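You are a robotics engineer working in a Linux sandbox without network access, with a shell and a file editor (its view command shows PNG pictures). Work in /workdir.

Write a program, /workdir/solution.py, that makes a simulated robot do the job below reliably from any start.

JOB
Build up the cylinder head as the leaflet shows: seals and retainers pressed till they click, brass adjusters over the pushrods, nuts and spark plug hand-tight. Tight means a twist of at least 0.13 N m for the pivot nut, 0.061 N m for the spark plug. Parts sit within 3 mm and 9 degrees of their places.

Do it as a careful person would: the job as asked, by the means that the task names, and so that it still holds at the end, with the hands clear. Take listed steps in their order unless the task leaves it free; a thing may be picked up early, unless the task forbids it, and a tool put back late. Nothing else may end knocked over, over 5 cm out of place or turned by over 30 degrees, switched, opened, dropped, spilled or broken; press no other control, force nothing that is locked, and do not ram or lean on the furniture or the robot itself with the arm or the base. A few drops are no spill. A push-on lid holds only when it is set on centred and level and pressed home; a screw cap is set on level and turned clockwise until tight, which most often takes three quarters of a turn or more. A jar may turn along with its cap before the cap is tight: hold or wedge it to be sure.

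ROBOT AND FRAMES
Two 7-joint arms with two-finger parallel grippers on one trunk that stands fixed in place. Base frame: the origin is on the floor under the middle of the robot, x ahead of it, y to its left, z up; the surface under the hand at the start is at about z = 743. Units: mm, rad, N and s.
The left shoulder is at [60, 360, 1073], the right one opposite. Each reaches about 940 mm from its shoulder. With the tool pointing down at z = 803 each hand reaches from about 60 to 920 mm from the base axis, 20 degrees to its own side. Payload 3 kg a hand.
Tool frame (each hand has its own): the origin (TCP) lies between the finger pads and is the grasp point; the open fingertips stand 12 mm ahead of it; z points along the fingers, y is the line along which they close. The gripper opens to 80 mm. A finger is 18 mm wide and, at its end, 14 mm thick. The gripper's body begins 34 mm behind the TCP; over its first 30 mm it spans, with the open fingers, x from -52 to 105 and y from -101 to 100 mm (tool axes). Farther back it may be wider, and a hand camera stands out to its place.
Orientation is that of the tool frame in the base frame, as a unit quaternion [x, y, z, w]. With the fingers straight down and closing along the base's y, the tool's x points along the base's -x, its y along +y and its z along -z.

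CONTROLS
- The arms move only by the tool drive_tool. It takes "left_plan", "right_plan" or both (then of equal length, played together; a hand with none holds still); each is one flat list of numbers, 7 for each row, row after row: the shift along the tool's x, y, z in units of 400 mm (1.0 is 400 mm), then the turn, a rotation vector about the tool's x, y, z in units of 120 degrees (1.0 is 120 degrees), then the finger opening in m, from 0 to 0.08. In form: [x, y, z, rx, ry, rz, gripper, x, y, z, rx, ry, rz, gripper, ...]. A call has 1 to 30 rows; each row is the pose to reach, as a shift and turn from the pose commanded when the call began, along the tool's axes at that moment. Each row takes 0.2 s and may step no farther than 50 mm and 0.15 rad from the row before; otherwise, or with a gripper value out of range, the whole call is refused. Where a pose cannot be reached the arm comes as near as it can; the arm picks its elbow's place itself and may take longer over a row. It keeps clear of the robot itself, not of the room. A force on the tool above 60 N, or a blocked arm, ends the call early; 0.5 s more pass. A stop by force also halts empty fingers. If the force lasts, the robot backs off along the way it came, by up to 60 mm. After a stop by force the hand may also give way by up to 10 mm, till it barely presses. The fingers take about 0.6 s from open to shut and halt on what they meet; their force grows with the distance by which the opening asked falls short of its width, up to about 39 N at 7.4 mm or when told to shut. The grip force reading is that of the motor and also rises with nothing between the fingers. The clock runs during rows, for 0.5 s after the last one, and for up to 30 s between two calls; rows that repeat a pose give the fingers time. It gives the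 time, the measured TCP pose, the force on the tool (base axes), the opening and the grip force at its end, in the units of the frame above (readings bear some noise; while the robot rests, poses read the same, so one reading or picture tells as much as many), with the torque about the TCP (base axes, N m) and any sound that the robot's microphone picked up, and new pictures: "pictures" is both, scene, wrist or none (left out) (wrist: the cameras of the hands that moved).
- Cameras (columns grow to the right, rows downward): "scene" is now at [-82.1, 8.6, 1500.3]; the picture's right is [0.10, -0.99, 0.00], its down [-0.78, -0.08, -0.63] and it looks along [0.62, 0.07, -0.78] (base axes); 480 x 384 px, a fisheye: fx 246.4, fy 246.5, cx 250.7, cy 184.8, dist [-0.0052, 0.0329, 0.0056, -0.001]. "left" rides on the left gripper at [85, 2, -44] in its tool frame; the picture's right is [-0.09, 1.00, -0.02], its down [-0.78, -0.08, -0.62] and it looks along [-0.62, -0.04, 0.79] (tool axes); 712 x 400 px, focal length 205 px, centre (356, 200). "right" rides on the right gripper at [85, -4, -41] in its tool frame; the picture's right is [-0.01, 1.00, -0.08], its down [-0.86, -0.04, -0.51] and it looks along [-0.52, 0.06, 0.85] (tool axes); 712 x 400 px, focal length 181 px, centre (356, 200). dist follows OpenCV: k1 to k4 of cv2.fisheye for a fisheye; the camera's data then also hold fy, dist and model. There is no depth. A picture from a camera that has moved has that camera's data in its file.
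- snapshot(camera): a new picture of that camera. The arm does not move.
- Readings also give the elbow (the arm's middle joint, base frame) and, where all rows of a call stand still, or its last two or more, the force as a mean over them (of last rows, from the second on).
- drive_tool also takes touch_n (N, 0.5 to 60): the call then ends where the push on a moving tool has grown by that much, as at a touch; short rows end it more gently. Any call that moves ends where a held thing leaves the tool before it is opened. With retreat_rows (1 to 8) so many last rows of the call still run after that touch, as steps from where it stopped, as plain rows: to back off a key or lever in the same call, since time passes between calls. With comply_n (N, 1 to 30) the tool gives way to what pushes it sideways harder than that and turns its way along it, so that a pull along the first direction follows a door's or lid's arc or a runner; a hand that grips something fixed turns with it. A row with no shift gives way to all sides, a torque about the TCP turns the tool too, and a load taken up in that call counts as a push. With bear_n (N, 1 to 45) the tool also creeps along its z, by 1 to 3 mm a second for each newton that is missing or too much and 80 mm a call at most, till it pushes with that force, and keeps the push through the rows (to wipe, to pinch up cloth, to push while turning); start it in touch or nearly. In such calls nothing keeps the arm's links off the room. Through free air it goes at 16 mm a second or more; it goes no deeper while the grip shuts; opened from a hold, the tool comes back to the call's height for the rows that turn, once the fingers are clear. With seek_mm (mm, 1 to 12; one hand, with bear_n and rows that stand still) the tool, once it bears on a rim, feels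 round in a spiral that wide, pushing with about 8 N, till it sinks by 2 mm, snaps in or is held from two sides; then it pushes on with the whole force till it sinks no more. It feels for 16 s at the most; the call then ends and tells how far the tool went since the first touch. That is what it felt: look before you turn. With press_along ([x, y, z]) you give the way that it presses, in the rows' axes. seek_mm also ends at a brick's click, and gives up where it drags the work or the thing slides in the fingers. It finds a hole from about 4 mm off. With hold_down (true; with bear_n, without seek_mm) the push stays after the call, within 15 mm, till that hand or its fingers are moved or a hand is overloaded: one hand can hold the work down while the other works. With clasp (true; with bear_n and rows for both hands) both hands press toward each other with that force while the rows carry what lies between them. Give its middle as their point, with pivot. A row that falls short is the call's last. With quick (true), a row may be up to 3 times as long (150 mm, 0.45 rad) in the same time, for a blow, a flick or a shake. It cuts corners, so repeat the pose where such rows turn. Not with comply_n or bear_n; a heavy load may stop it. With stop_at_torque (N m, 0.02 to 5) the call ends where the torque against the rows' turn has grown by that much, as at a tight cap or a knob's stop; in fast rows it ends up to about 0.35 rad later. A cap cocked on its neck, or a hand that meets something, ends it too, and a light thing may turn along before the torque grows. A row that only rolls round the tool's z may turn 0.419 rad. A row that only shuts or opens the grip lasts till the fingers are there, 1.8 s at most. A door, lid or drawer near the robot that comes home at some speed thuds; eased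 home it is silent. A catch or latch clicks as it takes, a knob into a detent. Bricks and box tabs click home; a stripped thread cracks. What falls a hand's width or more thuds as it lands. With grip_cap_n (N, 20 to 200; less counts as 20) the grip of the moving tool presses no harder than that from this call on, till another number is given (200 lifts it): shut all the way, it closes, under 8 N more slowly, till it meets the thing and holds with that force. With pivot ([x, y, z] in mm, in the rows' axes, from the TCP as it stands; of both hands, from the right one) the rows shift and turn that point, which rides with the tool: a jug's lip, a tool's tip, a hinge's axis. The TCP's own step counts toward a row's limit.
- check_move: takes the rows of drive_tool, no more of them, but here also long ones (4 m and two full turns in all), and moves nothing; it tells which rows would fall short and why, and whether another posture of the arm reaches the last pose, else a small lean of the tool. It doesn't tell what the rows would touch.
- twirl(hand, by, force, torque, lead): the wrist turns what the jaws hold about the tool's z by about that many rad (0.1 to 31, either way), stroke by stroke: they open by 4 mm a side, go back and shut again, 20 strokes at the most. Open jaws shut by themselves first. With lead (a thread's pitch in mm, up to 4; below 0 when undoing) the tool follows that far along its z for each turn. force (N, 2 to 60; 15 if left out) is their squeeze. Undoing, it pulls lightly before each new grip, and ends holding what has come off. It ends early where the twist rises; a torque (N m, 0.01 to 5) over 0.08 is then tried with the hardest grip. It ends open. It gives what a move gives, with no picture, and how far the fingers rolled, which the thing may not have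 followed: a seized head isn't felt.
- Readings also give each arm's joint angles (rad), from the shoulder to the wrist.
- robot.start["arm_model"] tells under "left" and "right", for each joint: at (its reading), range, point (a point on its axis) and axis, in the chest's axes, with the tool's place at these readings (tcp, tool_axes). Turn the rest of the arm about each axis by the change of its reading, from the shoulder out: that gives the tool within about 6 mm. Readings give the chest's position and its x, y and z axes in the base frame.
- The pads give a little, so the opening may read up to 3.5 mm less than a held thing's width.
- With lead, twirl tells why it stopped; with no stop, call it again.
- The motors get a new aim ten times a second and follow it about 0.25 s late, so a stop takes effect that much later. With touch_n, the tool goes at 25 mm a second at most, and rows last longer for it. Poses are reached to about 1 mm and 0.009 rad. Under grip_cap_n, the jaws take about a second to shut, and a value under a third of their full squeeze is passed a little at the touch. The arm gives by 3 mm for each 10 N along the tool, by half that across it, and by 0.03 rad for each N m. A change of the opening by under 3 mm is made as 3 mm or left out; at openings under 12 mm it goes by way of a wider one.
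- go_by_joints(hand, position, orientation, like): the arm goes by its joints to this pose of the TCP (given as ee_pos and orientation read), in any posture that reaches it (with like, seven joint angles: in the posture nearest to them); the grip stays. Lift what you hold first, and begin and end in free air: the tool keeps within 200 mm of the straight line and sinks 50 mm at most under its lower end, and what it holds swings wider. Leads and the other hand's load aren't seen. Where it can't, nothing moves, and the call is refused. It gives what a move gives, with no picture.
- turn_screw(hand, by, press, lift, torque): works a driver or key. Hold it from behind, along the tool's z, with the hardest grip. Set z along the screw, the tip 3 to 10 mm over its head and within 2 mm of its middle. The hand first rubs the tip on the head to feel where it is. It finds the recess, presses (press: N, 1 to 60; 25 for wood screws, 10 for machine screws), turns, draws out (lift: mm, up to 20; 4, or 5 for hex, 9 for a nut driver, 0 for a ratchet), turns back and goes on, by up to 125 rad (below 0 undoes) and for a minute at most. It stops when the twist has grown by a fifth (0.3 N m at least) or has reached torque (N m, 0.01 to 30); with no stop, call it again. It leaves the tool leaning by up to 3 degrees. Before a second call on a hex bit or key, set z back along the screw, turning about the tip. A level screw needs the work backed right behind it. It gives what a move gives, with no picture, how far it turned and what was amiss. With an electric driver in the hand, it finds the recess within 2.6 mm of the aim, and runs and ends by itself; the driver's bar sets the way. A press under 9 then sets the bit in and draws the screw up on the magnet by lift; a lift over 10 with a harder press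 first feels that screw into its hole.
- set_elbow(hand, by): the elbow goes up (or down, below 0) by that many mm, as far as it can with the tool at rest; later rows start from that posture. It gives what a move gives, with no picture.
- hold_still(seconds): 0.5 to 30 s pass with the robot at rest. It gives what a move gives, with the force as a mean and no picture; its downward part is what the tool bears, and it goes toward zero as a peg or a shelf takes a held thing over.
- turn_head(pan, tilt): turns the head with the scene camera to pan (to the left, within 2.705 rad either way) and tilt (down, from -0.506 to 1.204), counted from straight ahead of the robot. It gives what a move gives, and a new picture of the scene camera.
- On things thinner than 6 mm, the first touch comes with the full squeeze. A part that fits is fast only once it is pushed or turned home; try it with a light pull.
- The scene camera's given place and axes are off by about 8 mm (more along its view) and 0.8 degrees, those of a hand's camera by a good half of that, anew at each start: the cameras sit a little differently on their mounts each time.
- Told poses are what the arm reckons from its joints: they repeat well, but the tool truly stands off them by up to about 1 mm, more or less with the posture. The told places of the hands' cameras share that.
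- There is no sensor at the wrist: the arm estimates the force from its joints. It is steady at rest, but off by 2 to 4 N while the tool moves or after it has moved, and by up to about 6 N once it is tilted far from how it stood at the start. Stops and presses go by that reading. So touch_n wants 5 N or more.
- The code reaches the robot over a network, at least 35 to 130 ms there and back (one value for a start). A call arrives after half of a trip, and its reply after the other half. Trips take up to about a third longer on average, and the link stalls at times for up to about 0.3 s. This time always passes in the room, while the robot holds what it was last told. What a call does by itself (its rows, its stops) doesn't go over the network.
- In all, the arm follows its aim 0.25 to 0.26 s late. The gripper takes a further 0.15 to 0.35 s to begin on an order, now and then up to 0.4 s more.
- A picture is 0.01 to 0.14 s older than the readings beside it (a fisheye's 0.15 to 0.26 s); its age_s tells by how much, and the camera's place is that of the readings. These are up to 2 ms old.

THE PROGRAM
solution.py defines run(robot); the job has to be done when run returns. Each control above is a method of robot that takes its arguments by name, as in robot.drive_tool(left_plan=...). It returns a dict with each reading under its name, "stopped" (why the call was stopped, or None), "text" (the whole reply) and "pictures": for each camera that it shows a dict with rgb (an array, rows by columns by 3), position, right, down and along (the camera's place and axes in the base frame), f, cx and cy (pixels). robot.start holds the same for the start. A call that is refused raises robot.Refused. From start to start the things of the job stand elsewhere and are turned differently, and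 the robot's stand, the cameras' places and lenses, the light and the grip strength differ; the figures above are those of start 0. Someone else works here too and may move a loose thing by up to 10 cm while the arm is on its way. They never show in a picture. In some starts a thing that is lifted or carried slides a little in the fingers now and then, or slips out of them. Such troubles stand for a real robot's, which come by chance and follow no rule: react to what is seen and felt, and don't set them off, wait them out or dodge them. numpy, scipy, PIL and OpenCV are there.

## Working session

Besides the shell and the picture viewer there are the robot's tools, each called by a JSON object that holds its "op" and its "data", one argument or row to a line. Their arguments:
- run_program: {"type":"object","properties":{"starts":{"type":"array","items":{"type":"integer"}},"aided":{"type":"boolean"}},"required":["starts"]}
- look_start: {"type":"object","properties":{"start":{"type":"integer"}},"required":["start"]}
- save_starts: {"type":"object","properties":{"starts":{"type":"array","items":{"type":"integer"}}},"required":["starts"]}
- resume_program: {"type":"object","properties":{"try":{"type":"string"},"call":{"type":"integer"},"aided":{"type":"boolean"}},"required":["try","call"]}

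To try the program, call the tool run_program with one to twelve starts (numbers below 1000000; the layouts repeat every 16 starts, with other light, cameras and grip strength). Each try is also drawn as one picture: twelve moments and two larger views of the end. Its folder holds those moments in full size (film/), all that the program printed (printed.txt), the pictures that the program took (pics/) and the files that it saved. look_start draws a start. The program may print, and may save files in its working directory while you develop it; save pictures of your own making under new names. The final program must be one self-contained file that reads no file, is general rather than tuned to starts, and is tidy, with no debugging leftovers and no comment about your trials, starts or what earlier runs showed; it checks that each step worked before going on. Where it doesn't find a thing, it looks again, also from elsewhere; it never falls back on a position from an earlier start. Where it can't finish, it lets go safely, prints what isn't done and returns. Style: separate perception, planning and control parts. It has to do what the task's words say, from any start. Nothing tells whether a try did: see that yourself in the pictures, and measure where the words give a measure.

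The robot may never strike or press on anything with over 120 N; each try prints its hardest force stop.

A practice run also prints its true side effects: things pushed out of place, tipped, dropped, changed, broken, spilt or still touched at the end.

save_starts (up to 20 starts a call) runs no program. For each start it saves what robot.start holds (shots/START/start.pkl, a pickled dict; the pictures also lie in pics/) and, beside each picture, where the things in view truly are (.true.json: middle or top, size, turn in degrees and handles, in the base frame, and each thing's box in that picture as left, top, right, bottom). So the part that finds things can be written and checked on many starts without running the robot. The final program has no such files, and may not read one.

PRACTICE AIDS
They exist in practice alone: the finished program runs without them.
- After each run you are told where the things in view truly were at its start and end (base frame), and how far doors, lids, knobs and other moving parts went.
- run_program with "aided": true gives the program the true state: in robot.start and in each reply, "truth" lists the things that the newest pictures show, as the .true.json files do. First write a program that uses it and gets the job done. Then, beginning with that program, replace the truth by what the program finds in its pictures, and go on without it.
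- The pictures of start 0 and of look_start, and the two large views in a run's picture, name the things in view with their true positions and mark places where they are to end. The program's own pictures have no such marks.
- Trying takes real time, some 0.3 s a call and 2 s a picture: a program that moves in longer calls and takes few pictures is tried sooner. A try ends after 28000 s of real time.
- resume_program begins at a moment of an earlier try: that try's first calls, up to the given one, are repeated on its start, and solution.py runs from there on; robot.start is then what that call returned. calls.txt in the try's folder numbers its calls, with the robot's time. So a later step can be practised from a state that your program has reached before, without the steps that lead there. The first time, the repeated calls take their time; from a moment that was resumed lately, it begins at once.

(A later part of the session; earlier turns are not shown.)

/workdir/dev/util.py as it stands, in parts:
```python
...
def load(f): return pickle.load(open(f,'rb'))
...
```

```bash
cd /workdir && cat src/g_ways*
```

```text
# ======================================================================================
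# Planning: how each part gets to its place
# ======================================================================================


@dataclass(frozen=True)
class Thread:
    pitch: float
    tight: float  # N m
    tips: float  # lowest height of the fingertips while they turn


@dataclass(frozen=True)
class Fitting:
    """How a kind of part is held and where it goes; heights are of its underside, in the head frame."""

    width: float  # between the fingers
    tips: float  # height of the fingertips on the upright part
    spots: tuple
    mouth: float  # where it first meets its stem or bore
    seated: float  # where it ends when it has been set in
    final: float
    steepest: float = 19.0  # tilt of the hand, in degrees, with which it may be set in
    straddle: float = None  # for parts that click: the width of the stem beside which the fingertips press
    thread: Thread = None


def both_sides(x):
    return tuple((x, y) for y in SIDES)


# In the leaflet's order.
FITTINGS = {
    "seal": Fitting(12.4, 4.0, both_sides(VALVE_X), VALVE_TOP, 4.3, 3.1, straddle=8.3),
    "spring": Fitting(20.5, 12.0, both_sides(VALVE_X), VALVE_TOP, -0.6, -0.6),
    "retainer": Fitting(21.5, 0.3, both_sides(VALVE_X), VALVE_TOP, 27.0, 26.4, straddle=11.0),
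    "pushrod": Fitting(6.0, 72.0, both_sides(PUSHROD_X), GUIDE_TOP, -50.5, -50.5, 56.0),
    "rocker": Fitting(16.0, 1.0, both_sides(0.0), STUD_TOP, 36.9, 36.9, 33.0),
    "nut": Fitting(13.8, 3.5, both_sides(0.0), STUD_TOP, 53.6, 48.0, thread=Thread(1.0, 0.13, 56.7)),
    "plug": Fitting(13.0, 45.0, ((0.0, PLUG_Y),), BOSS_TOP, -5.8, -13.4, 56.0, thread=Thread(1.25, 0.061, 36.0)),
}
PLACES = [(kind, spot) for kind, fitting in FITTINGS.items() for spot in fitting.spots]
# Where long parts that lie flat can be gripped, the best place first: height on the part, and width there.
HOLDS = {"plug": ((47, 13.0), (16, 20.6), (5, 14.0), (57, 13.0)), "pushrod": ((76, 6.0), (45, 6.0), (14, 6.0))}
LOOK_RISE, HOVER, RELEASE = 50.0, 5.0, 7.5
STROKE = 16.0


@dataclass(frozen=True)
class Grasp:
    hand: str
    stance: Stance
    width: float
    opening: float
    held: Part  # in the tool frame


def seated_part(head, kind, spot, height):
    return Part(kind, Body(SHAPES[kind], Pose(head.place([*spot, height]), head.pose.R), head.scale))


def sits_well(seen, due, leeway):
    """Whether a part stands no more than leeway over where it is due, and a rocker straight."""
    skew = heading(due.body.pose.R.T @ seen.body.pose.R[:, 0]) * (seen.kind == "rocker")
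    return seen.middle[2] - due.middle[2] < leeway and abs(skew) < rad(5)


def upright_tilt(held):
    """The hand's tilt at which the part in it stands upright."""
    axis = held.body.pose.R[:, 2]
    return np.arctan2(axis[0], -axis[2]) if abs(axis[1]) < 0.5 else np.pi


def holding_at(hand, held, origin, yaw, tilt):
    """The stance that brings the held part's origin to a point."""
    return stance_for(hand, origin - attitude(yaw, tilt) @ held.body.pose.p, yaw, tilt)


def seat_stance(hand, held, head, spot, yaw):
    """The stance near a yaw that holds a part upright on its seat, a rocker pointing at the pushrod."""
    tilt = upright_tilt(held)
    if held.kind == "rocker":
        yaw = heading(head.pose.R[:, 0]) - heading(attitude(0, tilt) @ held.body.pose.R[:, 0])
    return holding_at(hand, held, head.place([*spot, FITTINGS[held.kind].seated]), yaw, tilt)


def following(stance, old, new):
    """A stance moved along with a resting part from its old to its new pose."""
    change = new.body.pose @ old.body.pose.inverse()
    return Stance(change.apply(stance.p), stance.yaw + heading(change.R[:, 0]), stance.tilt)


def strain(hand, stance):
    """A cost for stances near the limits of the arm."""
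    twist, length = abs(stance.yaw - easy_yaw(hand, stance.p)), stretch(hand, stance)
    return max(twist - 2.2, 0) + max(length - 660, 0) / 40 + max(260 - length, 0) / 60


def grip_lines(part):
    """(cost, centre, yaw, width) of the level lines along which fingers can close on a part."""
    body, kind = part.body, part.kind
    width, length = FITTINGS[kind].width * body.scale, np.ptp(part.shell @ part.level_axis)
    if kind == "rocker":
        width = np.ptp(part.shell @ np.cross(Z, part.level_axis))
        lines = [(abs(x) / 8, x, 0, width) for x in (0, -8, 8, -14, 16)]
    elif kind in SQUAT or not part.lying:
        period = 90 if part.lying else 60 if kind == "nut" else 10
        lines = [(abs(wrap(a, period)) / 10 + abs(x) / 3 + 3 * endwise, x, a, length if endwise else width)
                 for a, x in itertools.product(range(0, 180, 10), span(8 if part.lying else 4, 4))
                 for endwise in [part.lying and 45 < a < 135] if abs(wrap(a, period)) < 25 + 10 * part.lying]
    else:
        lines = [(3 * bool(rank), (z - middle_of(kind)[2]) * body.scale, 0, across * body.scale)
                 for rank, (z, across) in enumerate(HOLDS[kind])]
    if kind == "rocker" or (kind == "plug" and part.lying):
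        lines += [(4 + abs(a) / 8 + abs(x) / 3, x, 90 + a, length) for a in (0, -8, 8) for x in (0, -4, 4)]
    along = heading(part.level_axis)
    return [(cost, part.middle + x * turn(Z * (along + rad(a))) @ X, along + rad(a + half), width)
            for cost, x, a, width in lines for half in (0, 180) if width < 76]


def tip_depth(tilt):
    """How far the lowest corner of the fingertips lies under the TCP."""
    return FINGER_TIP * np.cos(tilt) + 8 * abs(np.sin(tilt))


def ways_to_grip(part, tilts):
    """(cost, stance, width) of the grips on a resting part."""
    tips = part.shell[:, 2].min() + (0.8 if part.lying else FITTINGS[part.kind].tips * part.body.scale)
    for (cost, centre, yaw, width), degrees in itertools.product(grip_lines(part), tilts):
        tilt = rad(degrees)
        tcp = centre + turn(Z * yaw) @ X * 6 * np.sin(tilt) * (not part.lying)
        yield cost + abs(degrees) / 10, Stance(tcp, yaw, tilt).at_height(tips + tip_depth(tilt)), width


class Planner:
    """Plans the handling of one part among all the other things."""

    TILTS = (0, -6, 6, -12, 12, -18, 18, -24, 24, 32, 38, 45)
    LEVEL = dict(zip(TILTS, TILTS))
    RIGHTING = {45: -21, -24: 45, -18: 45}

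    def __init__(self, bench, cameras, part=None, active=None):
        self.bench, self.cameras, self.active = bench, cameras, active
        self.room = Room(bench, cameras, but=part)
        self.facing = heading(bench.head.pose.R[:, 0])

    def in_sight(self, hand, stance, part):
        eye, top = stance.pose.apply(self.cameras[hand].p), part.middle * [1, 1, 0] + Z * part.shell[:, 2].max()
        return not any(body.hides(eye, top[None]).any() for body in self.bench.fixed)

    def grasps(self, part, tilts=TILTS, margins=(ROOMY, TIGHT)):
        """Feasible grasps of a resting part: roomy and easy ones, and those of the active hand, first."""
        options = []
        for (cost, grip, width), hand in itertools.product(ways_to_grip(part, tilts), HANDS):
            stance = stance_for(hand, grip.p, grip.yaw, grip.tilt)
            if in_reach(hand, stance):
                cost += strain(hand, stance) + 0.15 * abs(stance.yaw - self.facing) + 0.3 * (hand != self.active)
                options += [(cost + 1.5 * (margin < ROOMY), hand, stance, width, margin) for margin in margins]
        for _, hand, stance, width, margin in sorted(options, key=lambda option: option[0]):
            skewed = np.ptp(part.body.hull @ stance.pose.R[:, 1]) - 3 if part.lying and part.kind in SQUAT else 0
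            opening = min(max(width, skewed) + (9 if margin < ROOMY else 18), 80.0)
            if (self.room.admits(hand, stance, opening, margin, LOOK_RISE)
                    and self.in_sight(hand, stance.moved(Z * LOOK_RISE * (margin < ROOMY)), part)):
                yield Grasp(hand, stance, width, opening, part.carried(stance.pose.inverse()))

    def seatings(self, hand, held, spot):
        """Feasible stances in which the hand holds a part seated at a spot of the head."""
        head, fitting = self.bench.head, FITTINGS[held.kind]
        yaws = self.facing + rad(np.arange(0, 360, 360 if held.kind == "rocker" else 15))
        stances = [seat_stance(hand, held, head, spot, yaw) for yaw in yaws]
        options = [(strain(hand, s) + 0.5 * abs(s.yaw - self.facing) + extra, s, margin)
                   for s in stances for extra, margin in ((0, ROOMY), (0.1 + abs(s.tilt), SNUG))]
        rise = (fitting.mouth - fitting.seated) * head.scale + HOVER
        for _, stance, margin in sorted(options, key=lambda option: option[0]):
            if self.room.admits(hand, stance, fitting.width * head.scale + RELEASE, margin, rise):
                yield stance

    def direct_ways(self, part, spot, margins=(ROOMY, TIGHT)):
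        """Pairs of a grasp and a seating with which a part goes straight to its place."""
        fitting, hopeless = FITTINGS[part.kind], set()
        tilts = [t for t in self.TILTS if abs(t - 90 * part.lying) <= fitting.steepest]
        for grasp in self.grasps(part, tilts, margins):
            tilt, held = round(np.degrees(upright_tilt(grasp.held))), grasp.held.body.pose
            key = grasp.hand, tilt, round(held.p[0]), part.kind == "rocker" and held.R[0, 0] > 0
            if abs(tilt) <= fitting.steepest and grasp.width < 1.2 * fitting.width and key not in hopeless:
                seatings = list(itertools.islice(self.seatings(grasp.hand, grasp.held, spot), 3))
                yield from ((grasp, seating) for seating in seatings)
                if not seatings:
                    hopeless.add(key)

    @cached_property
    def free_spots(self):
        """Bare spots well within the table, those that suit both hands first."""
        frame, disc = self.bench.head.pose.at_height(self.bench.level + 1), Round(40, 0, 1).shell(12)
        spots = frame.apply(grid(span(200, 40), span(320, 40), 0)).reshape(-1, 3)
        spots = [s for s in spots if self.bench.overhang(s) < -50 and self.room.relief.headroom(s + disc, WIDE) > 0]
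        return sorted(spots, key=lambda s: max(norm(s - shoulder) for shoulder in SHOULDER.values()))[:10]

    def set_downs(self, hand, held, width, tilt):
        """Stances with a given tilt that rest a held part on a free spot."""
        for place, degrees in itertools.product(self.free_spots, (0, 45, -45, 90, -90, 135, -135, 180)):
            yaw = self.facing + rad(degrees)
            turned = held.carried(Pose(R=attitude(yaw, tilt)))
            stance = stance_for(hand, place - turned.middle, yaw, tilt)
            stance = stance.at_height(self.bench.level + max(-turned.shell[:, 2].min(), tip_depth(tilt)))
            if strain(hand, stance) < 0.2 and self.room.admits(hand, stance, min(width + 12, 80), ROOMY, LOOK_RISE):
                yield stance

    def relays(self, part, tilts=LEVEL, wanted=bool, margins=(ROOMY, TIGHT)):
        """Pairs of a grasp and a set-down after which the part rests as wanted; tilts pairs their tilts."""
        def ends_well(released):
            after = come_to_rest(released, self.bench.level)
            steady = abs(after.body.pose.R[2] @ released.body.pose.R[2]) > 0.85 and np.ptp(after.shell[:, 2]) < 32
            return steady and wanted(after)

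        hopeless = set()
        for grasp in self.grasps(part, list(tilts), margins):
            tilt = tilts[round(np.degrees(grasp.stance.tilt))]
            key = grasp.hand, tilt, round(grasp.width), part.lying and upright_tilt(grasp.held) > 0
            if key not in hopeless:
                stances = itertools.islice(self.set_downs(grasp.hand, grasp.held, grasp.width, rad(tilt)), 24)
                stances = list(itertools.islice((s for s in stances if ends_well(grasp.held.carried(s.pose))), 2))
                yield from ((grasp, stance) for stance in stances)
                if not stances:
                    hopeless.add(key)

    def relay_ways(self, part, spot):
        """Ways to set a part down where it can be gripped better, or more nearly upright if it has tumbled."""
        if part.kind in HOLDS or part.uprightness > 0.5:
            yield from self.relays(part, wanted=lambda after: any(self.direct_ways(after, spot, [ROOMY])))
        else:
            yield from self.relays(part, self.RIGHTING, lambda after: after.uprightness > part.uprightness + 0.5)
            yield from self.relays(part)

    def vantages(self, hand, stances, opening):
        """The stances, each moved as far as it takes to be in reach and clear of everything."""
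        for stance in stances:
            for _ in range(2):
                stance = brought_in_reach(hand, stance)
                stance = stance.at_height(max(stance.p[2], self.room.safe_height(hand, stance, opening, None)))
            if in_reach(hand, stance):
                yield stance

    def inspection_stances(self, point, yaw):
        """Hands and their stances close over a point on the head; the active hand's, from its yaw on, first."""
        for hand in sorted(HANDS, key=lambda h: h != self.active):
            yaws = (yaw if hand == self.active else self.facing) + rad([0, 40, -40])
            yield from ((hand, s) for s in self.vantages(hand, [stance_for(hand, point, y) for y in yaws], 50))

    def search_stances(self, hand, point):
        """Stances from which a hand sees the ground round a point from three sides."""
        yaws = self.facing + SIDE[hand] * rad([0, -80, 60])
        stances = [stance_for(hand, point - 30 * turn(Z * yaw) @ X, yaw) for yaw in yaws]
        return self.vantages(hand, [stance.at_height(self.bench.level + 170) for stance in stances], 80)

    def working_stance(self, point, opening, yaws):
        """A hand and its upright stance with the fingertips at a point, with a yaw as near to its own in yaws as can be."""
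        options = [(strain(hand, stance) + abs(change) / 90 + 0.8 * (hand != self.active), hand, stance)
                   for hand, change in itertools.product(HANDS, span(180, 15))
                   for stance in [stance_for(hand, point + Z * FINGER_TIP, yaws[hand] + rad(change))]]
        options.sort(key=lambda option: option[0])
        return next((o[1:] for o in options if self.room.admits(*o[1:], opening, SNUG, 30)), options[0][1:])

    def rod_grasps(self, rod):
        """A grasp of a standing pushrod for each hand and for a few tilts."""
        for tilt, hand in itertools.product((0, 12, -12, 24, -24) * (not rod.lying), HANDS):
            yield from itertools.islice((g for g in self.grasps(rod, [tilt]) if g.hand == hand), 1)

    def rake_stroke(self, part, hand, rod):
        """Two stances between which a held pushrod nudges a part toward where it can be gripped."""
        part = come_to_rest(part, part.middle[2] - self.room.relief.headroom(part.middle[None], 0))
        outline = part.shell * [1, 1, 0] + Z * (part.shell[:, 2].min() + 4)
        outline += 0.15 * (part.middle - outline) * [1, 1, 0]
        directions = [turn(Z * (self.facing + rad(degrees))) @ X for degrees in range(0, 360, 15)]
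        strokes = [(d, self.stroke_along(part, d, hand, rod)) for d in directions]
        for distance in range(10, 260, 10):
            strokes = [(d, s) for d, s in strokes if s and self.room.relief.headroom(outline + distance * d, 0) > 0]
            for direction, stroke in strokes:
                if (in_reach(hand, stroke[0].moved(distance * direction), slack=-10)
                        and any(self.grasps(part.carried(Pose(distance * direction)), [0], [ROOMY]))):
                    return stroke
        return None

    def stroke_along(self, part, direction, hand, rod):
        track = part.middle - np.outer(np.arange(50), direction)
        behind = track[np.argmax(part.body.distance(track) > 6)] * [1, 1, 0] + Z * (part.shell[:, 2].min() + 2.5)
        stances = [holding_at(hand, rod, behind, self.facing + rad(d), upright_tilt(rod)) for d in range(0, 360, 15)]
        stances.sort(key=lambda s: strain(hand, s) + 0.15 * abs(s.yaw - self.facing))
        for margin, start in itertools.product((ROOMY, TIGHT), stances):
            stroke = start, start.moved((STROKE + 3) * direction)
            if (all(self.room.admits(hand, s, 6, margin, 30) and self.room.admits(hand, s, 6, SNUG, held=rod) for s in stroke)
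                    and self.in_sight(hand, stroke[1].moved(30 * Z), part.carried(Pose(STROKE * direction)))):
                return stroke
        return None
```

```bash
cd /workdir && cat src/h_arm* src/i_crew*
```

```text
# ======================================================================================
# Control: one arm
# ======================================================================================

TOUCH = 7.0


class Setback(Exception):
    """A step went wrong in a way that a fresh look and another try may mend."""


def eased_rows(a, b, stride):
    """Stances from a to b, no more than stride apart, that start and end gently."""
    needed = max(norm(b.p - a.p) / stride, a.angle_to(b) / 0.135)
    if needed < 1e-3:
        return []
    for count in itertools.count(1):
        steps = np.minimum(np.minimum(np.arange(count) + 1, count - np.arange(count)), 3) / 3
        steps = np.maximum(steps, min(1, 2 / stride))
        if steps.sum() >= needed:
            return [a.toward(b, share) for share in np.cumsum(steps) / steps.sum()]


class Arm:
    """Drives a hand through stances; keeps track of the pose last commanded and of what it holds."""

    def __init__(self, robot, hand):
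        self.robot, self.hand = robot, hand
        self.reply = robot.start
        self.asked = self.opening
        self.held, self.held_width = None, 0.0
        self.clicks = 0
        self.fix = np.zeros(6)
        self.mounts = []
        self.accept_pose()

    def reading(self, name):
        return self.reply[f"{self.hand}_{name}"]

    @property
    def pose(self):
        axes = Rotation.from_quat(self.reading("orientation")).as_matrix()
        return Pose(self.reading("ee_pos"), axes)

    @property
    def measured(self):
        return stance_of(self.hand, self.pose, self.reading("joint angles")[6])

    @property
    def opening(self):
        return min(float(self.reading("opening")), 80.0)

    @property
    def force(self):
        return np.array(self.reading("ft_force"), float)

    @property
    def lost_its_load(self):
        return self.held is not None and self.opening < min(self.held_width - 3, 0.6 * self.held_width)

    @property
    def mount(self):
        """The camera's told place in the tool frame."""
        axes = Rotation.from_matrix([m.R for m in self.mounts]).mean().as_matrix()
        return Pose(np.mean([m.p for m in self.mounts], 0), axes)

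    def accept_pose(self):
        """Take the measured pose for the commanded one, after a call that moved by itself."""
        self.aim, self.stance = self.pose, self.measured

    def order(self, control, **arguments):
        try:
            self.reply = control(**arguments)
        except self.robot.Refused as refusal:
            raise Setback(f"the robot refused ({refusal})") from refusal
        self.clicks += any(sound in str(self.reply.get("heard")) for sound in ("snap", "click"))

    def plan_for(self, stances):
        numbers = []
        for stance in stances:
            step = self.aim.inverse() @ stance.pose
            numbers += [*(step.p / 400), *(turn_vector(step.R) / rad(120)), self.asked / 1000]
        return {f"{self.hand}_plan": [float(n) for n in numbers]}

    def can_follow(self, way):
        rows = steps_along([self.stance, *way], 600, 1.3)[1:]
        try:
            return "every row is in reach" in self.robot.check_move(**self.plan_for(rows[:30]))["text"]
        except self.robot.Refused:
            return False

    def rows_along(self, way, stride):
        return [row for a, b in zip((self.stance, *way), way) for row in eased_rows(a, b, stride)] or [way[-1]]

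    def play(self, rows, picture=False, **options):
        self.order(self.robot.drive_tool, **self.plan_for(rows), pictures="wrist" if picture else "none", **options)
        stopped, reached = self.reply["stopped"], self.pose.p
        if stopped and "row's line" not in stopped:
            self.accept_pose()
        else:
            ends = steps_along([self.stance, *rows], 0.2) if stopped else rows[-1:]
            self.stance = min(ends, key=lambda stance: norm(stance.p - reached))
            self.aim = self.stance.pose
        if self.lost_its_load:
            raise Setback(f"the {self.held.kind} slipped out of the fingers")
        return stopped

    def drive(self, rows, opening=None, picture=False, **options):
        """Play any number of rows; gives why they were stopped, or None."""
        self.asked = self.asked if opening is None else opening
        while rows:
            batch = list(itertools.takewhile(lambda row: self.stance.angle_to(row) < 3, rows[:30]))
            rows = rows[len(batch):]
            if self.play(batch, picture and not rows, **options):
                break
        return self.reply["stopped"]

    def go(self, *way, stride=45, opening=None, picture=False):
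        """Move through free air."""
        stopped = self.drive(self.rows_along(way, stride) + [way[-1]] * picture, opening, picture)
        miss = way[-1].pose.inverse() @ self.pose
        if norm(self.force) < 2 * TOUCH:
            self.aim = self.aim.toward(self.pose, 1.0 if norm(miss.p) > 2.5 else 0.3)
        if stopped or norm(miss.p) > 10 or norm(turn_vector(miss.R)) > 0.1:
            self.stance = self.measured
            raise Setback(f"a move fell short ({stopped})")

    def feel(self, *way, stride=4, picture=False):
        """Move slowly till something is touched; gives the distance that is left."""
        self.drive(self.rows_along(way, stride), picture=picture, touch_n=TOUCH)
        return norm(way[-1].p - self.pose.p)

    def insert(self, height, near):
        """Lower the held part, feeling round for its stem or bore; gives whether it came near the height."""
        for width in (3, 5, 0):
            self.feel(self.stance.at_height(height - 4), stride=3)
            if self.pose.p[2] - height < near:
                return True
            if width:
                down = [float(n) for n in -self.aim.R[2]]
                outcome = self.drive([self.stance] * 8, bear_n=9, seek_mm=width, press_along=down)
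                near += 1.5 * ("held from two sides" in str(outcome))
                self.accept_pose()
        return False

    def press(self, limit, depth):
        """Push down, giving way sideways, till a click, the limit of force or the depth; then ease off."""
        clicks, floor = self.clicks, self.stance.moved(-Z * depth)
        self.feel(floor, stride=3)
        idle = self.force
        for _ in range(22):
            if self.clicks > clicks or self.force[2] > limit or self.pose.p[2] < floor.p[2]:
                break
            step = min(3.0, (limit + 3 - self.force[2]) / 4.5)
            if self.play([self.stance.moved((self.force - idle) * [0.1, 0.1, 0] - Z * step)]):
                break
        self.play([replace(self.stance, p=self.pose.p + Z * rise) for rise in (-2, 0, 0)])

    def twirl(self, by, torque, lead):
        """Screw in what stands between the fingers; gives the turn made and whether it came tight."""
        self.order(self.robot.twirl, hand=self.hand, by=float(by), force=60, torque=torque, lead=float(lead))
        self.asked = self.opening
        self.accept_pose()
        return abs(float(self.reply.get("fingers rolled", 0))), "torque asked" in str(self.reply["stopped"])

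    def shut(self):
        self.drive([self.stance] * 2, opening=0.0, picture=True)
        self.held_width = self.opening

    def release(self, opening):
        self.held = None
        if norm(self.pose.p - self.aim.p) > 1.5:
            self.play([replace(self.stance, p=self.pose.p)])
        self.drive([self.stance] * 2, opening=min(opening, 80.0))

    def raise_elbow(self):
        """Keep the arm from drifting, move by move, into a twisted posture."""
        if abs(self.reading("joint angles")[2]) > 0.4:
            with suppress(Setback):
                self.order(self.robot.set_elbow, hand=self.hand, by=250)
                self.accept_pose()

    def view(self):
        """The hand camera's picture of the present moment."""
        if self.hand not in (self.reply.get("pictures") or {}):
            self.reply = {**self.reply, "pictures": self.robot.snapshot(camera=self.hand)["pictures"]}
        picture = self.reply["pictures"][self.hand]
        self.mounts.append(self.pose.inverse() @ told_camera(picture))
        return View(self.hand, picture, self.mount, self.fix, self.opening)


# ======================================================================================
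# Control: getting about and looking round
# ======================================================================================

TRANSIT_HEIGHT = 1075.0


class Impasse(Exception):
    """The job cannot be taken any further."""


class Crew:
    """Moves the two arms over the bench, one at a time, and finds out what is where."""

    def __init__(self, robot):
        self.arms = {hand: Arm(robot, hand) for hand in HANDS}
        self.arm = self.arms["left"]
        self.bench = None
        self.tour_shifts = itertools.cycle([(0, 0, 0), (60, 0, 0), (0, 90, 0), (0, -90, 0), (-50, 0, 0)])

    @property
    def cameras(self):
        return {hand: arm.mount @ Pose(arm.fix[:3]) for hand, arm in self.arms.items()}

    def planner(self, part=None):
        return Planner(self.bench, self.cameras, part, self.arm.hand)

    def use(self, hand):
        """Make a hand the working one, with the other out of its way."""
        for arm in self.arms.values():
            if arm.hand != hand and norm(arm.stance.p - rest_stance(arm.hand).p) > 20:
                self.arm = arm
                self.travel(rest_stance(arm.hand))
        self.arm = self.arms[hand]
        return self.arm

    def travel(self, goal, opening=None, picture=False):
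        arm = self.arm
        if self.bench is None:
            way = [arm.stance.at_height(TRANSIT_HEIGHT), goal.at_height(TRANSIT_HEIGHT), goal]
        else:
            widest = max(arm.opening, opening or 0)
            way = Room(self.bench, self.cameras).route(arm.hand, arm.stance, goal, widest, arm.held)
        arm.go(*way, opening=opening, picture=picture)
        if not arm.held:
            arm.raise_elbow()

    def look(self, stance, opening=None):
        self.travel(stance, opening, picture=True)
        return self.arm.view()

    def rise(self):
        """Lift the hand straight up, clear of everything near it."""
        arm = self.arm
        height = Room(self.bench, self.cameras).safe_height(arm.hand, arm.stance, 80, arm.held)
        arm.go(arm.stance.at_height(max(height, arm.stance.p[2])), stride=25)

    def first_followable(self, options):
        """The first (grasp, stance, ...) for which the robot confirms that it can get to both."""
        room, refusals = Room(self.bench, self.cameras), Counter()
        for option in itertools.islice(options, 200):
            grasp, stance = option[:2]
            key = grasp.hand, round(4 * grasp.stance.yaw), round(4 * stance.yaw)
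            if refusals[key] < 2 and refusals.total() < 30:
                arm = self.use(grasp.hand)
                way = room.route(arm.hand, arm.stance, grasp.stance, grasp.opening)
                if arm.can_follow(way + room.route(arm.hand, grasp.stance, stance, grasp.opening, grasp.held)):
                    return option
                refusals[key] += 1
        return None

    def tour(self, head):
        """Views of the whole table from both hands, from other places each time."""
        views, shift = [], head.pose.R @ next(self.tour_shifts)
        for hand in sorted(HANDS, key=lambda h: h != self.arm.hand):
            arm = self.use(hand)
            for index, stance in enumerate(survey_stances(hand, adjusted(head, shift))):
                (arm.go if index and not self.bench else self.travel)(stance, opening=80, picture=True)
                views.append(arm.view())
        return views

    def overviews(self):
        """Pairs of views from high up: first from where the hands are, then from elsewhere."""
        yield [arm.view() for arm in self.arms.values()]
        for x, y in ((430, 60), (430, 300), (600, 160)):
            yield [self.look(Stance(np.array([x, y * SIDE[self.use(hand).hand], TRANSIT_HEIGHT]), 0.0), 80)
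                   for hand in HANDS]

    def survey(self, kinds):
        for views in self.overviews():
            guess = find_head(views)
            if guess:
                views += self.tour(guess)
                self.bench = find_bench(views, guess)
            if self.bench:
                self.bench.loose = find_parts(views, self.bench, kinds, self.bench.head.pose.p, (300, 520))
                return
        raise Impasse("the cylinder head was not found")

    def search(self, kinds, near=None):
        """Look for missing parts round the place where one was last seen, then all over the table."""
        bench = self.bench
        if near is not None:
            hand = min(HANDS, key=lambda h: norm(near - SHOULDER[h]) - 120 * (h == self.arm.hand))
            self.use(hand)
            views = [self.look(stance, 80) for stance in self.planner().search_stances(hand, near)]
            found = find_parts(views, bench, kinds, near, (170, 170), tumbled=True)
            bench.loose += found
            if found:
                return
        bench.loose += find_parts(self.tour(bench.head), bench, kinds, bench.head.pose.p, (320, 540), tumbled=True)
```

```bash
cd /workdir && cat dev/drop.py dev/rec.py dev/lib.py dev/ed.py dev/t9.py dev/par.sh dev/mk.sh dev/calls.py; ls; ls runs* | tail -30
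```

```text
_play=Arm.play; _dropped=Counter()
def _mode(robot): return int(round(robot.start['pictures']['left']['f']*10))%3
def _dropping(self,rows,picture=False,**options):
    m=_mode(self.robot)
    if m and self.held is not None and len(rows)>11 and not options and (self.held.kind!='pushrod' or m==1) and not _dropped[self.held.kind] and self.held_width<30:
        _dropped[self.held.kind]+=1; k=int(4+(abs(self.pose.p[0])*10)%6); plan=self.plan_for(rows[:k+3]+[rows[k+2]]*5); v=plan[f'{self.hand}_plan']
        for i in range(k,k+3): v[7*i+6]=(self.held_width+8)/1000
        self.order(self.robot.drive_tool,**plan,pictures='none'); self.accept_pose(); print('DROP',k,end=' ')
        return _play(self,[self.stance]*4)
    return _play(self,rows,picture,**options)
Arm.play=_dropping
_survey=Crew.survey; _ctr=come_to_rest
def _plain_rest(part,level):
    r=_ctr(part,level)
    if r.uprightness*part.uprightness<-0.5: r.body=resting(r.kind,[*r.middle[:2],level],r.body.pose.R@DOWN,r.body.scale)
    return r
def _flipping(self,kinds):
    _survey(self,kinds)
    if _mode(self.arm.robot)==0:
        print('FLIP'); globals()['come_to_rest']=_plain_rest
        for kind in ('seal','retainer','nut','spring'):
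            p=next(p for p in self.bench.loose if p.kind==kind); p.body=resting(kind,[*p.middle[:2],p.shell[:,2].min()],p.body.pose.R@DOWN,p.body.scale)
Crew.survey=_flipping


import pickle as _pickle, traceback as _tb
class _Rec:
    def __init__(s, robot):
        s.robot=robot; s.Refused=robot.Refused; s.start=robot.start; s.log=[('start',{},s.slim(robot.start))]
    def slim(s, r):
        r=dict(r); r['pictures']={c:{k:v for k,v in p.items() if k!='rgb'} for c,p in (r.get('pictures') or {}).items()}; return r
    def __getattr__(s, name):
        def call(**kw):
            try: r=getattr(s.robot,name)(**kw)
            except s.Refused as e: s.log.append((name,kw,str(e))); raise
            s.log.append((name,kw,s.slim(r))); return r
        return call
_run=run
def run(robot):
    rec=_Rec(robot)
    try: _run(rec)
    except Exception: print(_tb.format_exc()[-900:])
    _pickle.dump(rec.log,open('log.pkl','wb'))
import glob,pickle,json,os,sys,time
for _f in sorted(glob.glob('/workdir/src/*.py')): exec(compile(open(_f).read(),_f,'exec'))
from util import load,montage,truth
np.set_printoptions(suppress=True,linewidth=170,precision=3)
def overlay(view,bodies,zoom=4,others=(),pad=12,size=None):
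    T=[Trace(view,b,2,others) for b in bodies]
    px=np.concatenate([t.pixels for t in T])
    if not len(px): px=view.project(bodies[0].pose.p[None])
    lo=np.clip(px.min(0)-pad,0,view.size-10).astype(int);hi=np.clip(px.max(0)+pad,lo+8,view.size).astype(int)
    if size: zoom=size/max(hi-lo)
    im=cv2.resize(view.rgb[lo[1]:hi[1],lo[0]:hi[0]],None,fx=zoom,fy=zoom,interpolation=cv2.INTER_CUBIC)
    for t in T:
        m,w=t.match(np.zeros(len(t.pixels)),0.6)
        for p,ww in zip(t.pixels,w):
            q=((p-lo+.5)*zoom-.5)
            cv2.circle(im,(int(q[0]*16),int(q[1]*16)),14,(0,255,255) if ww>.4 else (255,0,0),-1,cv2.LINE_AA,4)
    return np.ascontiguousarray(im[::-1,::-1])
def mkview(r,h,fix,mount=None):
    tool=Pose(r[h+'_ee_pos'],Rotation.from_quat(r[h+'_orientation']).as_matrix())
    if mount is None: mount=tool.inverse()@told_camera(r['pictures'][h])
    return View(h,r['pictures'][h],mount,fix,r[h+'_opening'])
def meanmount(rs,h):
    ms=[Pose(r[h+'_ee_pos'],Rotation.from_quat(r[h+'_orientation']).as_matrix()).inverse()@told_camera(r['pictures'][h]) for r in rs]
    return Pose(np.mean([m.p for m in ms],0),Rotation.from_matrix([m.R for m in ms]).mean().as_matrix())
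def surveys():
    return {int(f.split('_start')[1].split('/')[0]):f for f in sorted(glob.glob('/workdir/runs/*/survey.pkl'))}
def load_survey(s):
    st,log,p,R,sc=load(surveys()[s]); fx={h:np.zeros(6) for h in HANDS}
    log=[(h,st) for h in HANDS]+log
    M={h:meanmount([r for k,r in log if k==h],h) for h in HANDS}
    return [mkview(r,h,fx[h],M[h]) for h,r in log],Body(HEAD,Pose(p,R),sc)
KIND={'pivot nut':'nut','pushrod':'pushrod','rocker arm':'rocker','spark plug':'plug','spring retainer':'retainer','stem seal':'seal','valve spring':'spring','leaflet':'leaflet'}
def truth_all(s):
    out=[]
    for k in (s%16,s%16+16,s%16+32):
        for t in truth(k):
            if not any(o['name']==t['name'] and norm(np.subtract(o['centre'],t['centre']))<12 for o in out): out.append(t)
    for t in out: t['kind']=KIND[t['name']]
    return out
def load_cal(s):
    V,_=load_survey(s); p,R,sc,fx=load(f'/tmp/cal{s}.pkl')
    for v,f in zip(V,fx): v.fix[:]=f
    return V,Body(HEAD,Pose(p,R),sc)
def load_scene(s):
    V,h=load_cal(s); r,l=[Body(S,Pose(p,R),sc) for S,(p,R,sc) in zip((RACK,LEAFLET),load(f'/tmp/fix{s}.pkl'))]
    return V,h,r,l
EXTRA={4:[('stem seal',[754,-51,747],61)]}
def true_bodies(s,h):
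    out=[];tz=h.place([0,0,-DECK_HEIGHT])[2]; T=truth_all(s); z0=np.median([t['foot_top_z'][0] for t in T])
    T+=[dict(kind=KIND[n],centre=c,yaw=y,foot_top_z=[z0,0]) for n,c,y in EXTRA.get(s%16,[])]
    for t in T:
        k=t['kind'];c=np.array(t['centre'],float);R=turn(Z*rad(t['yaw']+90)); up=t['foot_top_z'][0]-z0; c[2]=tz+(up if up>2.5 else 0)
        if k=='leaflet': continue
        if k=='plug': R=turn(Z*rad(t['yaw']))@turn(Y*np.pi/2)@turn(Z*np.pi/2); c=c+Z*10.3*h.scale-R[:,2]*35*h.scale
        out.append((k,Body(SHAPES[k],Pose(c,R),h.scale)))
    return out
def rundir(tag):
    return sorted(glob.glob(f'/workdir/runs/*_start{tag}' if '_' not in str(tag) else f'/workdir/runs/{tag}'))[-1]
class Replay:
    class Refused(Exception): pass
    class End(BaseException): pass
    def __init__(s,tag,until=1e9):
        s.dir=rundir(tag); s.log=load(s.dir+'/log.pkl'); s.n=0; s.until=until; s.files={(n,c):f for c in ('left','right','scene') for n,f in zip([n for n,e in enumerate(s.log) if not isinstance(e[2],str) and c in e[2]['pictures']],sorted(glob.glob(f'{s.dir}/pics/*_{c}.png')))}; s.start=s.reply(0)
    def reply(s,n):
        r=s.log[n][2]
        if isinstance(r,str): raise s.Refused(r)
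        return {**r,'pictures':{c:{**p,'rgb':cv2.imread(s.files[n,c])[:,:,::-1]} for c,p in r['pictures'].items()}}
    def __getattr__(s,name):
        def call(**kw):
            s.n+=1
            if s.n>=len(s.log) or s.n>s.until or s.log[s.n][0]!=name: raise s.End(s.n,name)
            return s.reply(s.n)
        return call

def replay(tag,until=1e9,**spies):
    R=Replay(tag,until); import types; M=types.ModuleType('old'); sys.modules['old']=M; G=M.__dict__; src='/workdir/solution.py' if os.environ.get('NEW') else R.dir+'/solution.py'; exec(compile(open(src).read(),src,'exec'),G); R.G=G
    def spy(name,fn):
        own,attr=name.split('__',1) if '__' in name else ('',name); own=G[own] if own else M; old=getattr(own,attr)
        def new(*a,**k):
            r=old(*a,**k); fn(R,r,*a,**k); return r
        setattr(own,attr,new)
    for k,f in spies.items(): spy(k,f)
    try: G['_run'](R)
    except R.End as e: pass
    return R
def true_near(R,p,n=None):
    T=R.log[n or R.n][2].get('truth',[]); return min(T,key=lambda t:norm(np.subtract(t['centre'],p))) if T else None
def port(o,G=None):
    """Objects of a replayed program as objects of the present source."""
    n=type(o).__name__
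    if n=='Pose': return Pose(o.p,o.R)
    if n=='Body':
        S=next((globals()[k] for k in ('HEAD','RACK','LEAFLET') if o.solids is G[k]),None) or next((SHAPES[k] for k in SHAPES if o.solids is G['SHAPES'][k]),None) or [Prism(o.solids[0].corners,-1,0)]
        return Body(S,port(o.pose),o.scale)
    if n=='Part': return Part(o.kind,port(o.body,G))
    if n=='Bench': return Bench(*[port(getattr(o,k),G) for k in ('head','rack','leaflet','table','loose','fitted')])
    if n=='list': return [port(x,G) for x in o]
    if n=='dict': return {k:port(x,G) for k,x in o.items()}
    return o
def state_at(tag,n):
    import io,contextlib
    S={}
    with contextlib.redirect_stdout(io.StringIO()): R=replay(tag,n,Crew____init__=lambda R,r,crew,*a:S.update(crew=crew))
    return port(S['crew'].bench,R.G),port(S['crew'].cameras)
def plan_picture(bench,marks=(),zoom=1.2):
    r=Relief(bench); im=cv2.applyColorMap(np.uint8(np.clip(np.sqrt((r.heights-r.level).clip(0)/260)*255,0,255)),cv2.COLORMAP_VIRIDIS)[:,:,::-1].copy()
    c=r.cells(bench.table.place(np.c_[bench.table.solids[0].corners,np.zeros(len(bench.table.solids[0].corners))])); cv2.polylines(im,[np.int32(np.c_[c[1],c[0]])],True,(255,255,255))
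    for pts,col in marks:
        for x,y in zip(*r.cells(np.atleast_2d(pts))): cv2.circle(im,(int(y),int(x)),2,col,-1)
    return cv2.resize(im[220:900,200:1320][::-1,::-1],None,fx=zoom,fy=zoom)
def events(what):
    for f in sorted(glob.glob('/workdir/keep/ev_*.pkl')):
        for e in load(f):
            if e['what']==what: yield e
def fullview(d): return View(**{**d,'picture':{**d['picture'],'rgb':cv2.imdecode(d['picture']['rgb'],1)}})
def sub(p,*pairs):
    p='/workdir/src/'+p if '/' not in p else p; s=open(p).read()
    for a,b in pairs:
        if isinstance(a,tuple):
            i=s.index(a[0]); j=s.index(a[1],i) if a[1] else len(s); s=s[:i]+b+s[j:]
        else:
            assert a in s,a; s=s.replace(a,b,1)
    open(p,'w').write(s)
from lib import *
def load_bench(s):
    V,h,r,l=load_scene(s); b=Bench(h,r,l); f=f'/tmp/bench{s}.pkl'
    if not os.path.exists(f):
        C=b.colours(V); b.table=find_table(C,h); F=Finder(C,b,h.pose.p,(300,520))
        for k in ('plug','rocker','spring','retainer','seal','nut'): b.loose+=F.find(k,1 if k=='plug' else 2,b.loose,[ON_SIDE if k=='plug' else np.eye(3)])
        b.loose+=find_standing_rods(V,b,r.pose.p,(45,120))[:2]
        pickle.dump((b.table.solids[0].corners,b.table.pose.p,b.table.pose.R,[(p.kind,p.body.pose.p,p.body.pose.R) for p in b.loose]),open(f,'wb'))
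    c,p,R,L=load(f); b.table=Body([Prism(c,-1,0)],Pose(p,R)); b.loose=[Part(k,Body(SHAPES[k],Pose(p,R),h.scale)) for k,p,R in L]
    return b,{v.hand:v.tool.inverse()@v.camera() for v in V[:2]}
if __name__=='__main__':
  for s in map(int,sys.argv[1:]):
    b,cams=load_bench(s); act='right'; out=[]; f=heading(b.head.pose.R[:,0]); print(s,len(b.loose),end=': ')
    rodp=[p for p in b.loose if p.kind=='pushrod'][0]; rods=list(Planner(b,cams,rodp,act).rod_grasps(rodp))
    D=lambda g,st:'%s%.0f/%.0f>%.0f'%(g.hand[0].upper(),np.degrees(g.stance.yaw-f),np.degrees(g.stance.tilt),np.degrees(st.yaw-f))+('*' if g.opening<g.width+10 else '')+('W' if g.width>30 else '')
    for k,F in FITTINGS.items():
        for spot,p in zip(F.spots,[p for p in b.loose if p.kind==k]):
            t=time.time(); P=Planner(b,cams,p,act); w=next(P.direct_ways(p,spot),None)
            if w:
                act=w[0].hand; o=k[:3]+' '+D(*w)
                if not P.room.route(act,w[0].stance,w[1],w[0].width,w[0].held) or not P.room.route(act,rest_stance(act),w[0].stance,40): o+=' NOROUTE'
            else:
                w=next(P.relay_ways(p,spot),None); o='[%s %s '%(k[:3],b.head.local(p.middle)[:2].round())
                if w: o+='relay '+D(*w)+str(b.head.local(w[1].p)[:2].round())+']'
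                else:
                    rod,st=next(((g,st) for g in rods for st in [P.rake_stroke(p,g.hand,g.held)] if st),(0,0)); o+='NONE]' if not st else '%.0f'%np.degrees(rod.stance.tilt)+'rake %s yaw %.0f dir %.0f]'%(rod.hand,np.degrees(st[0].yaw-f),np.degrees(heading(st[1].p-st[0].p)-f))
            dt=time.time()-t; out.append(o+(' (%.0fs)'%dt if dt>1.5 else ''))
            b.loose.remove(p); b.fitted.append(seated_part(b.head,k,spot,F.final))
    print(', '.join(o for o in out if '[' in o or 'NO' in o or '(' in o))
#!/bin/bash
# par.sh script args... : split args over two processes
export OMP_NUM_THREADS=1 OPENBLAS_NUM_THREADS=1; cd /workdir/dev; f=$1; shift; n=$(( ($#+1)/2 ))
python3 $f "${@:1:$n}" > /tmp/o1 2>&1 & python3 $f "${@:$((n+1))}" > /tmp/o2 2>&1; wait; cat /tmp/o1 /tmp/o2
#!/bin/bash
cd /workdir; cat src/*.py > solution.py; for f in "$@"; do cat dev/$f.py >> solution.py; done; python3 -m py_compile solution.py; rm -rf __pycache__
import sys,glob,pickle,numpy as np
tag=sys.argv[1]; d=sorted(glob.glob(f'/workdir/runs/*_start{tag}' if '_' not in tag else f'/workdir/runs/{tag}'))[-1]
L=pickle.load(open(d+'/log.pkl','rb')); a,b=(list(map(int,sys.argv[2:]))+[len(L)])[:2]; a%=len(L)
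for n in range(a,min(b+1,len(L))):
    name,kw,r=L[n]; h=kw.get('hand') or kw.get('camera') or ('left' if 'left_plan' in kw else 'right')
    o={k:(np.round(v,2).tolist() if not isinstance(v,str) else v) for k,v in kw.items() if 'plan' not in k and k not in('hand','press_along','pictures')}
    if isinstance(r,str): print(n,name,'REFUSED',r[:200]); continue
    if name=='check_move': print(n,name,r['text'][:200]); continue
    if h+'_ee_pos' not in r: print(n,name); continue
    print(n,name[:5],h[0],len(kw.get(h+'_plan',[]))//7,'t%.0f'%r['t'],*r[h+'_ee_pos'],'F',*np.round(r[h+'_ft_force']).astype(int),'op',r[h+'_opening'],'P'*bool(r['pictures']),*[f'{k[:5]}={v}' for k,v in o.items() if k not in('touch_n','force','lead')],str(r['stopped'] or '').split('hand): ')[-1].replace('the force on the tool changed by as much as was asked','TOUCH').split(';')[0][:60],r.get('heard') or '',r.get('fingers rolled',''))
dev
keep
pics
runs
shots
showtruth.py
solution.py
src
start0
v
016_start62
016_start63
017_start49
017_start51
017_start53
017_start55
017_start61
017_start62
017_start64
017_start68
017_start72
017_start76
018_start77
018_start78
018_start79
018_start80
018_start82
018_start84
018_start86
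018_start90
019_start81
019_start83
019_start85
019_start87
019_start88
019_start89
019_start91
019_start92
019_start94
019_start95
```

```bash
cd /workdir/dev && cat r8.py; grep -l "pushrod slipped" ../runs/*/printed.txt | head -30; for f in $(grep -l "pushrod slipped" ../runs/0{0,1}[0-7]_*/printed.txt 2>/dev/null); do echo == $f; head -c 600 $f; done
```

```text
from lib import *
for tag in sys.argv[1:]:
    L=load(rundir(tag)+'/log.pkl')
    for n,(name,kw,r) in enumerate(L):
        if not isinstance(r,str) and 'left the tool' in str(r.get('stopped')):
            h='left' if 'left_plan' in kw else 'right'; p=L[n-1][2]; P=Pose(p[h+'_ee_pos'],Rotation.from_quat(p[h+'_orientation']).as_matrix())
            row=int(r['stopped'].split('row ')[1].split()[0]); rows=P.apply(np.reshape(kw[h+'_plan'],(-1,7))[:,:3]*400)
            print(tag,n,'row',row,'dt',round(r['t']-p['t'],1),'z',(rows[:row+1,2]-P.p[2]).round(),'at',r[h+'_ee_pos'],'grip',p[h+'_gripper_force'])
            t0=min(p['truth'],key=lambda t:norm(t['centre']-P.p)); print('   was',t0['name'],t0['centre'],t0['yaw'],t0['foot_top_z'])
            for m in range(n,n+2):
                T=[t for t in L[m][2].get('truth',[]) if t['name']==t0['name']]; print('   ',m,L[m][2]['t'],[(t['centre'],t['yaw'],t['foot_top_z']) for t in T])
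../runs/019_start81/printed.txt
../runs/019_start85/printed.txt
../runs/019_start87/printed.txt
../runs/019_start91/printed.txt
```

```bash
cd /workdir/dev && cat r15.py; head -c 900 ../runs/019_start88/printed.txt; python3 - <<'E'
import pickle,numpy as np
for s in (88,92):
    L=pickle.load(open(f'/workdir/runs/019_start{s}/log.pkl','rb'))
    print(s,len(L))
    shown=0
    for n,(name,kw,r) in enumerate(L):
        if isinstance(r,str) or name in('check_move','snapshot','start'): continue
        h=kw.get('hand') or ('left' if 'left_plan' in kw else 'right')
        j=r[h+'_joint angles']
        if abs(j[4])>1.3 and shown<14:
            shown+=1; print(n,name[:5],h[0],r[h+'_ee_pos'],np.round(j,2),str(r['stopped'])[:150])
E
```

```text
from lib import *
rows=[]
for d in sorted(glob.glob('/workdir/runs/01[5-9]_*/log.pkl')):
    L=load(d); flipped=None; m=9
    for n,(name,kw,r) in enumerate(L):
        if name!='drive_tool' or isinstance(r,str): continue
        h='left' if 'left_plan' in kw else 'right'; j=r[h+'_joint angles']
        P=Pose(r[h+'_ee_pos'],Rotation.from_quat(r[h+'_orientation']).as_matrix()); s=stance_of(h,P,j[6]); b=wrist_bend(h,s)
        rows.append((b,j[4],j[5],j[2],s.tilt)); 
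        if b<m: m=b; at=(n,h,round(np.degrees(s.tilt)),round(j[4],1),round(j[5],2))
        if abs(j[4])>1.7 and not flipped: flipped=n
    if m<0.2 or flipped: print(d.split('/')[-2],'min bend %.2f'%m,at,'flipped',flipped)
A=np.array(rows)
for lo in np.arange(-.6,.8,.1):
    k=(A[:,0]>lo)&(A[:,0]<lo+.1)
    if k.any(): print('%.1f'%lo,k.sum(),'upright',(k&(abs(A[:,4])<.05)).sum(),'j5 max %.1f'%abs(A[k,1]).max(),'j6',np.percentile(A[k,2],[0,50,100]).round(2))
DROP 9 seal: the seal slipped out of the fingers; trying again
seal: the seal is not where it was; trying again
seal: the seal lies another way; trying again
DROP 6 spring: the spring slipped out of the fingers; trying again
spring: the spring lies another way; trying again
spring: the fingers met something; trying again
DROP 4 retainer: the retainer slipped out of the fingers; trying again
DROP 6 rocker: the rocker slipped out of the fingers; trying again
DROP 4 nut: the nut slipped out of the fingers; trying again
DROP 6 plug: the plug slipped out of the fingers; trying again
plug: a move fell short (None); trying again
plug: a move fell short (None); trying again
plug: a move fell short (None); trying again
plug: a move fell short (None); trying again
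plug: a move fell short (None); trying again
plug: a move fell short (None); trying again
plug: a move fell short (None); trying again
88 419
114 drive l [560.9, -159.6, 772.1] [ 0.35  0.99  0.44  1.56 -2.37  0.2  -1.14] None
115 drive l [561.7, -158.4, 751.8] [ 0.34  1.04  0.45  1.53 -2.41  0.21 -1.12] stopped in row 10 (left hand): the force on the tool changed by as much as was asked; the commanded pose now lies on the row's line, as far along as t
116 drive l [561.7, -159.4, 752.0] [ 0.34  1.04  0.45  1.53 -2.41  0.21 -1.12] None
117 drive l [561.9, -159.1, 791.6] [ 0.36  0.94  0.42  1.58 -2.32  0.18 -1.16] None
396 drive r [626.4, -309.2, 849.7] [ 0.14  0.41 -0.17  2.2  -1.74  0.06 -1.18] None
397 drive r [681.0, -268.5, 802.4] [-0.33  0.74  0.38  1.83 -2.58  0.01 -0.98] None
398 drive r [680.1, -268.3, 752.0] [-0.44  0.9   0.49  1.8  -2.58  0.1  -1.12] None
399 drive r [680.0, -268.3, 752.1] [-0.44  0.9   0.49  1.8  -2.58  0.1  -1.12] None
400 drive r [684.3, -247.8, 881.1] [ 0.77  0.83 -0.87  1.64 -2.18 -0.56 -0.45] None
401 drive r [684.3, -247.7, 881.1] [ 0.78  0.83 -0.88  1.64 -2.18 -0.56 -0.44] None
402 drive r [680.0, -247.9, 885.0] [ 0.66  0.79 -0.6   1.48 -2.85 -0.58  0.39] None
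403 drive r [678.4, -248.8, 887.9] [ 0.66  0.78 -0.61  1.5  -2.82 -0.57  0.43] None
404 drive r [678.4, -248.6, 887.8] [ 0.66  0.78 -0.61  1.5  -2.82 -0.57  0.43] None
405 drive r [678.4, -248.6, 887.9] [ 0.66  0.78 -0.61  1.5  -2.82 -0.57  0.43] None
92 199
62 drive l [569.6, 210.8, 796.2] [ 0.16  0.45  0.1   2.28 -2.22  0.39 -0.57] None
63 drive l [557.1, 206.3, 767.6] [ 0.08  0.52  0.2   2.3  -2.7   0.5  -0.33] None
64 drive l [555.8, 206.5, 747.2] [ 0.08  0.57  0.2   2.29 -2.73  0.53 -0.32] stopped in row 10 (left hand): the force on the tool changed by as much as was asked; the commanded pose now lies on the row's line, as far along as t
65 drive l [555.8, 206.5, 747.2] [ 0.08  0.57  0.2   2.29 -2.73  0.53 -0.32] None
66 drive l [556.0, 206.6, 784.4] [ 0.08  0.47  0.2   2.32 -2.69  0.46 -0.35] None
73 drive l [559.4, 204.9, 765.7] [-0.44  0.65  0.66  2.33 -2.63  0.62 -0.68] None
74 drive l [559.6, 205.8, 747.7] [-0.42  0.7   0.64  2.31 -2.66  0.65 -0.67] stopped in row 10 (left hand): the force on the tool changed by as much as was asked; the commanded pose now lies on the row's line, as far along as t
75 drive l [559.7, 205.8, 747.7] [-0.42  0.7   0.64  2.31 -2.66  0.65 -0.67] None
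76 drive l [559.8, 205.6, 785.5] [-0.44  0.59  0.67  2.35 -2.59  0.58 -0.68] None
```

```bash
cd /workdir/dev && grep -c "" /dev/null; for f in ../runs/*/printed.txt; do if ! grep -q "DROP\|FLIP" $f; then grep -H "slipped\|slid" $f | cut -c9-110; fi; done; ls ../runs | cut -c1-3 | uniq -c | tr '\n' ' '; python3 -c "
import pickle
L=pickle.load(open('/workdir/runs/019_start88/log.pkl','rb'))
print([ (j['range']) for j in L[0][2]['arm_model']['left']['joints']] if 'joints' in L[0][2]['arm_model']['left'] else str(L[0][2]['arm_model']['left'])[:900])"
```

```text
0
016_start48/printed.txt:plug: the plug slipped out of the fingers; trying again
016_start50/printed.txt:rocker: the rocker slipped out of the fingers; trying again
016_start54/printed.txt:rocker: the rocker slipped out of the fingers; trying again
016_start59/printed.txt:rocker: the rocker slipped out of the fingers; trying again
017_start49/printed.txt:seal: the seal slipped out of the fingers; trying again
017_start55/printed.txt:spring: the spring slipped out of the fingers; trying again
017_start55/printed.txt:nut: the nut slipped out of the fingers; trying again
      1 002       1 003       1 004       1 005       1 006       1 007       1 008       4 011      12 012       2 013       4 014       1 015      12 016      10 017       8 018      10 019 {'at': [0.34802, -0.1206, 0.08988, 2.12494, 0.01204, 1.13708, 0.43284], 'range': [[-2.86234, 2.86234], [-1.72788, 1.72788], [-2.86234, 2.86234], [0.10472, 3.03687], [-2.86234, 2.86234], [-0.57596, 3.12414], [-3.64774, 2.07694]], 'point': [[60.0, 360.0, 0.0], [60.0, 360.0, 0.0], [24.2, 373.0, 313.7], [98.4, 338.2, 323.6], [445.8, 176.8, 237.0], [445.8, 176.8, 237.0], [525.7, 139.9, 130.0]], 'axis': [[0.0, 0.0, -1.0], [0.3411, 0.94, 0.0], [0.1132, -0.0411, -0.9927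], [0.4235, 0.9058, 0.0108], [-0.8239, 0.3801, 0.4204], [0.4189, 0.908, -0.0002], [0.0003, 0.0001, 1.0]], 'slides': [False, False, False, False, False, False, False], 'tcp': [525.7, 139.9, 30.0], 'tool_axes': [[-1.0, -0.0007, 0.0003], [-0.0007, 1.0, -0.0001], [-0.0003, -0.0001, -1.0]]}
```

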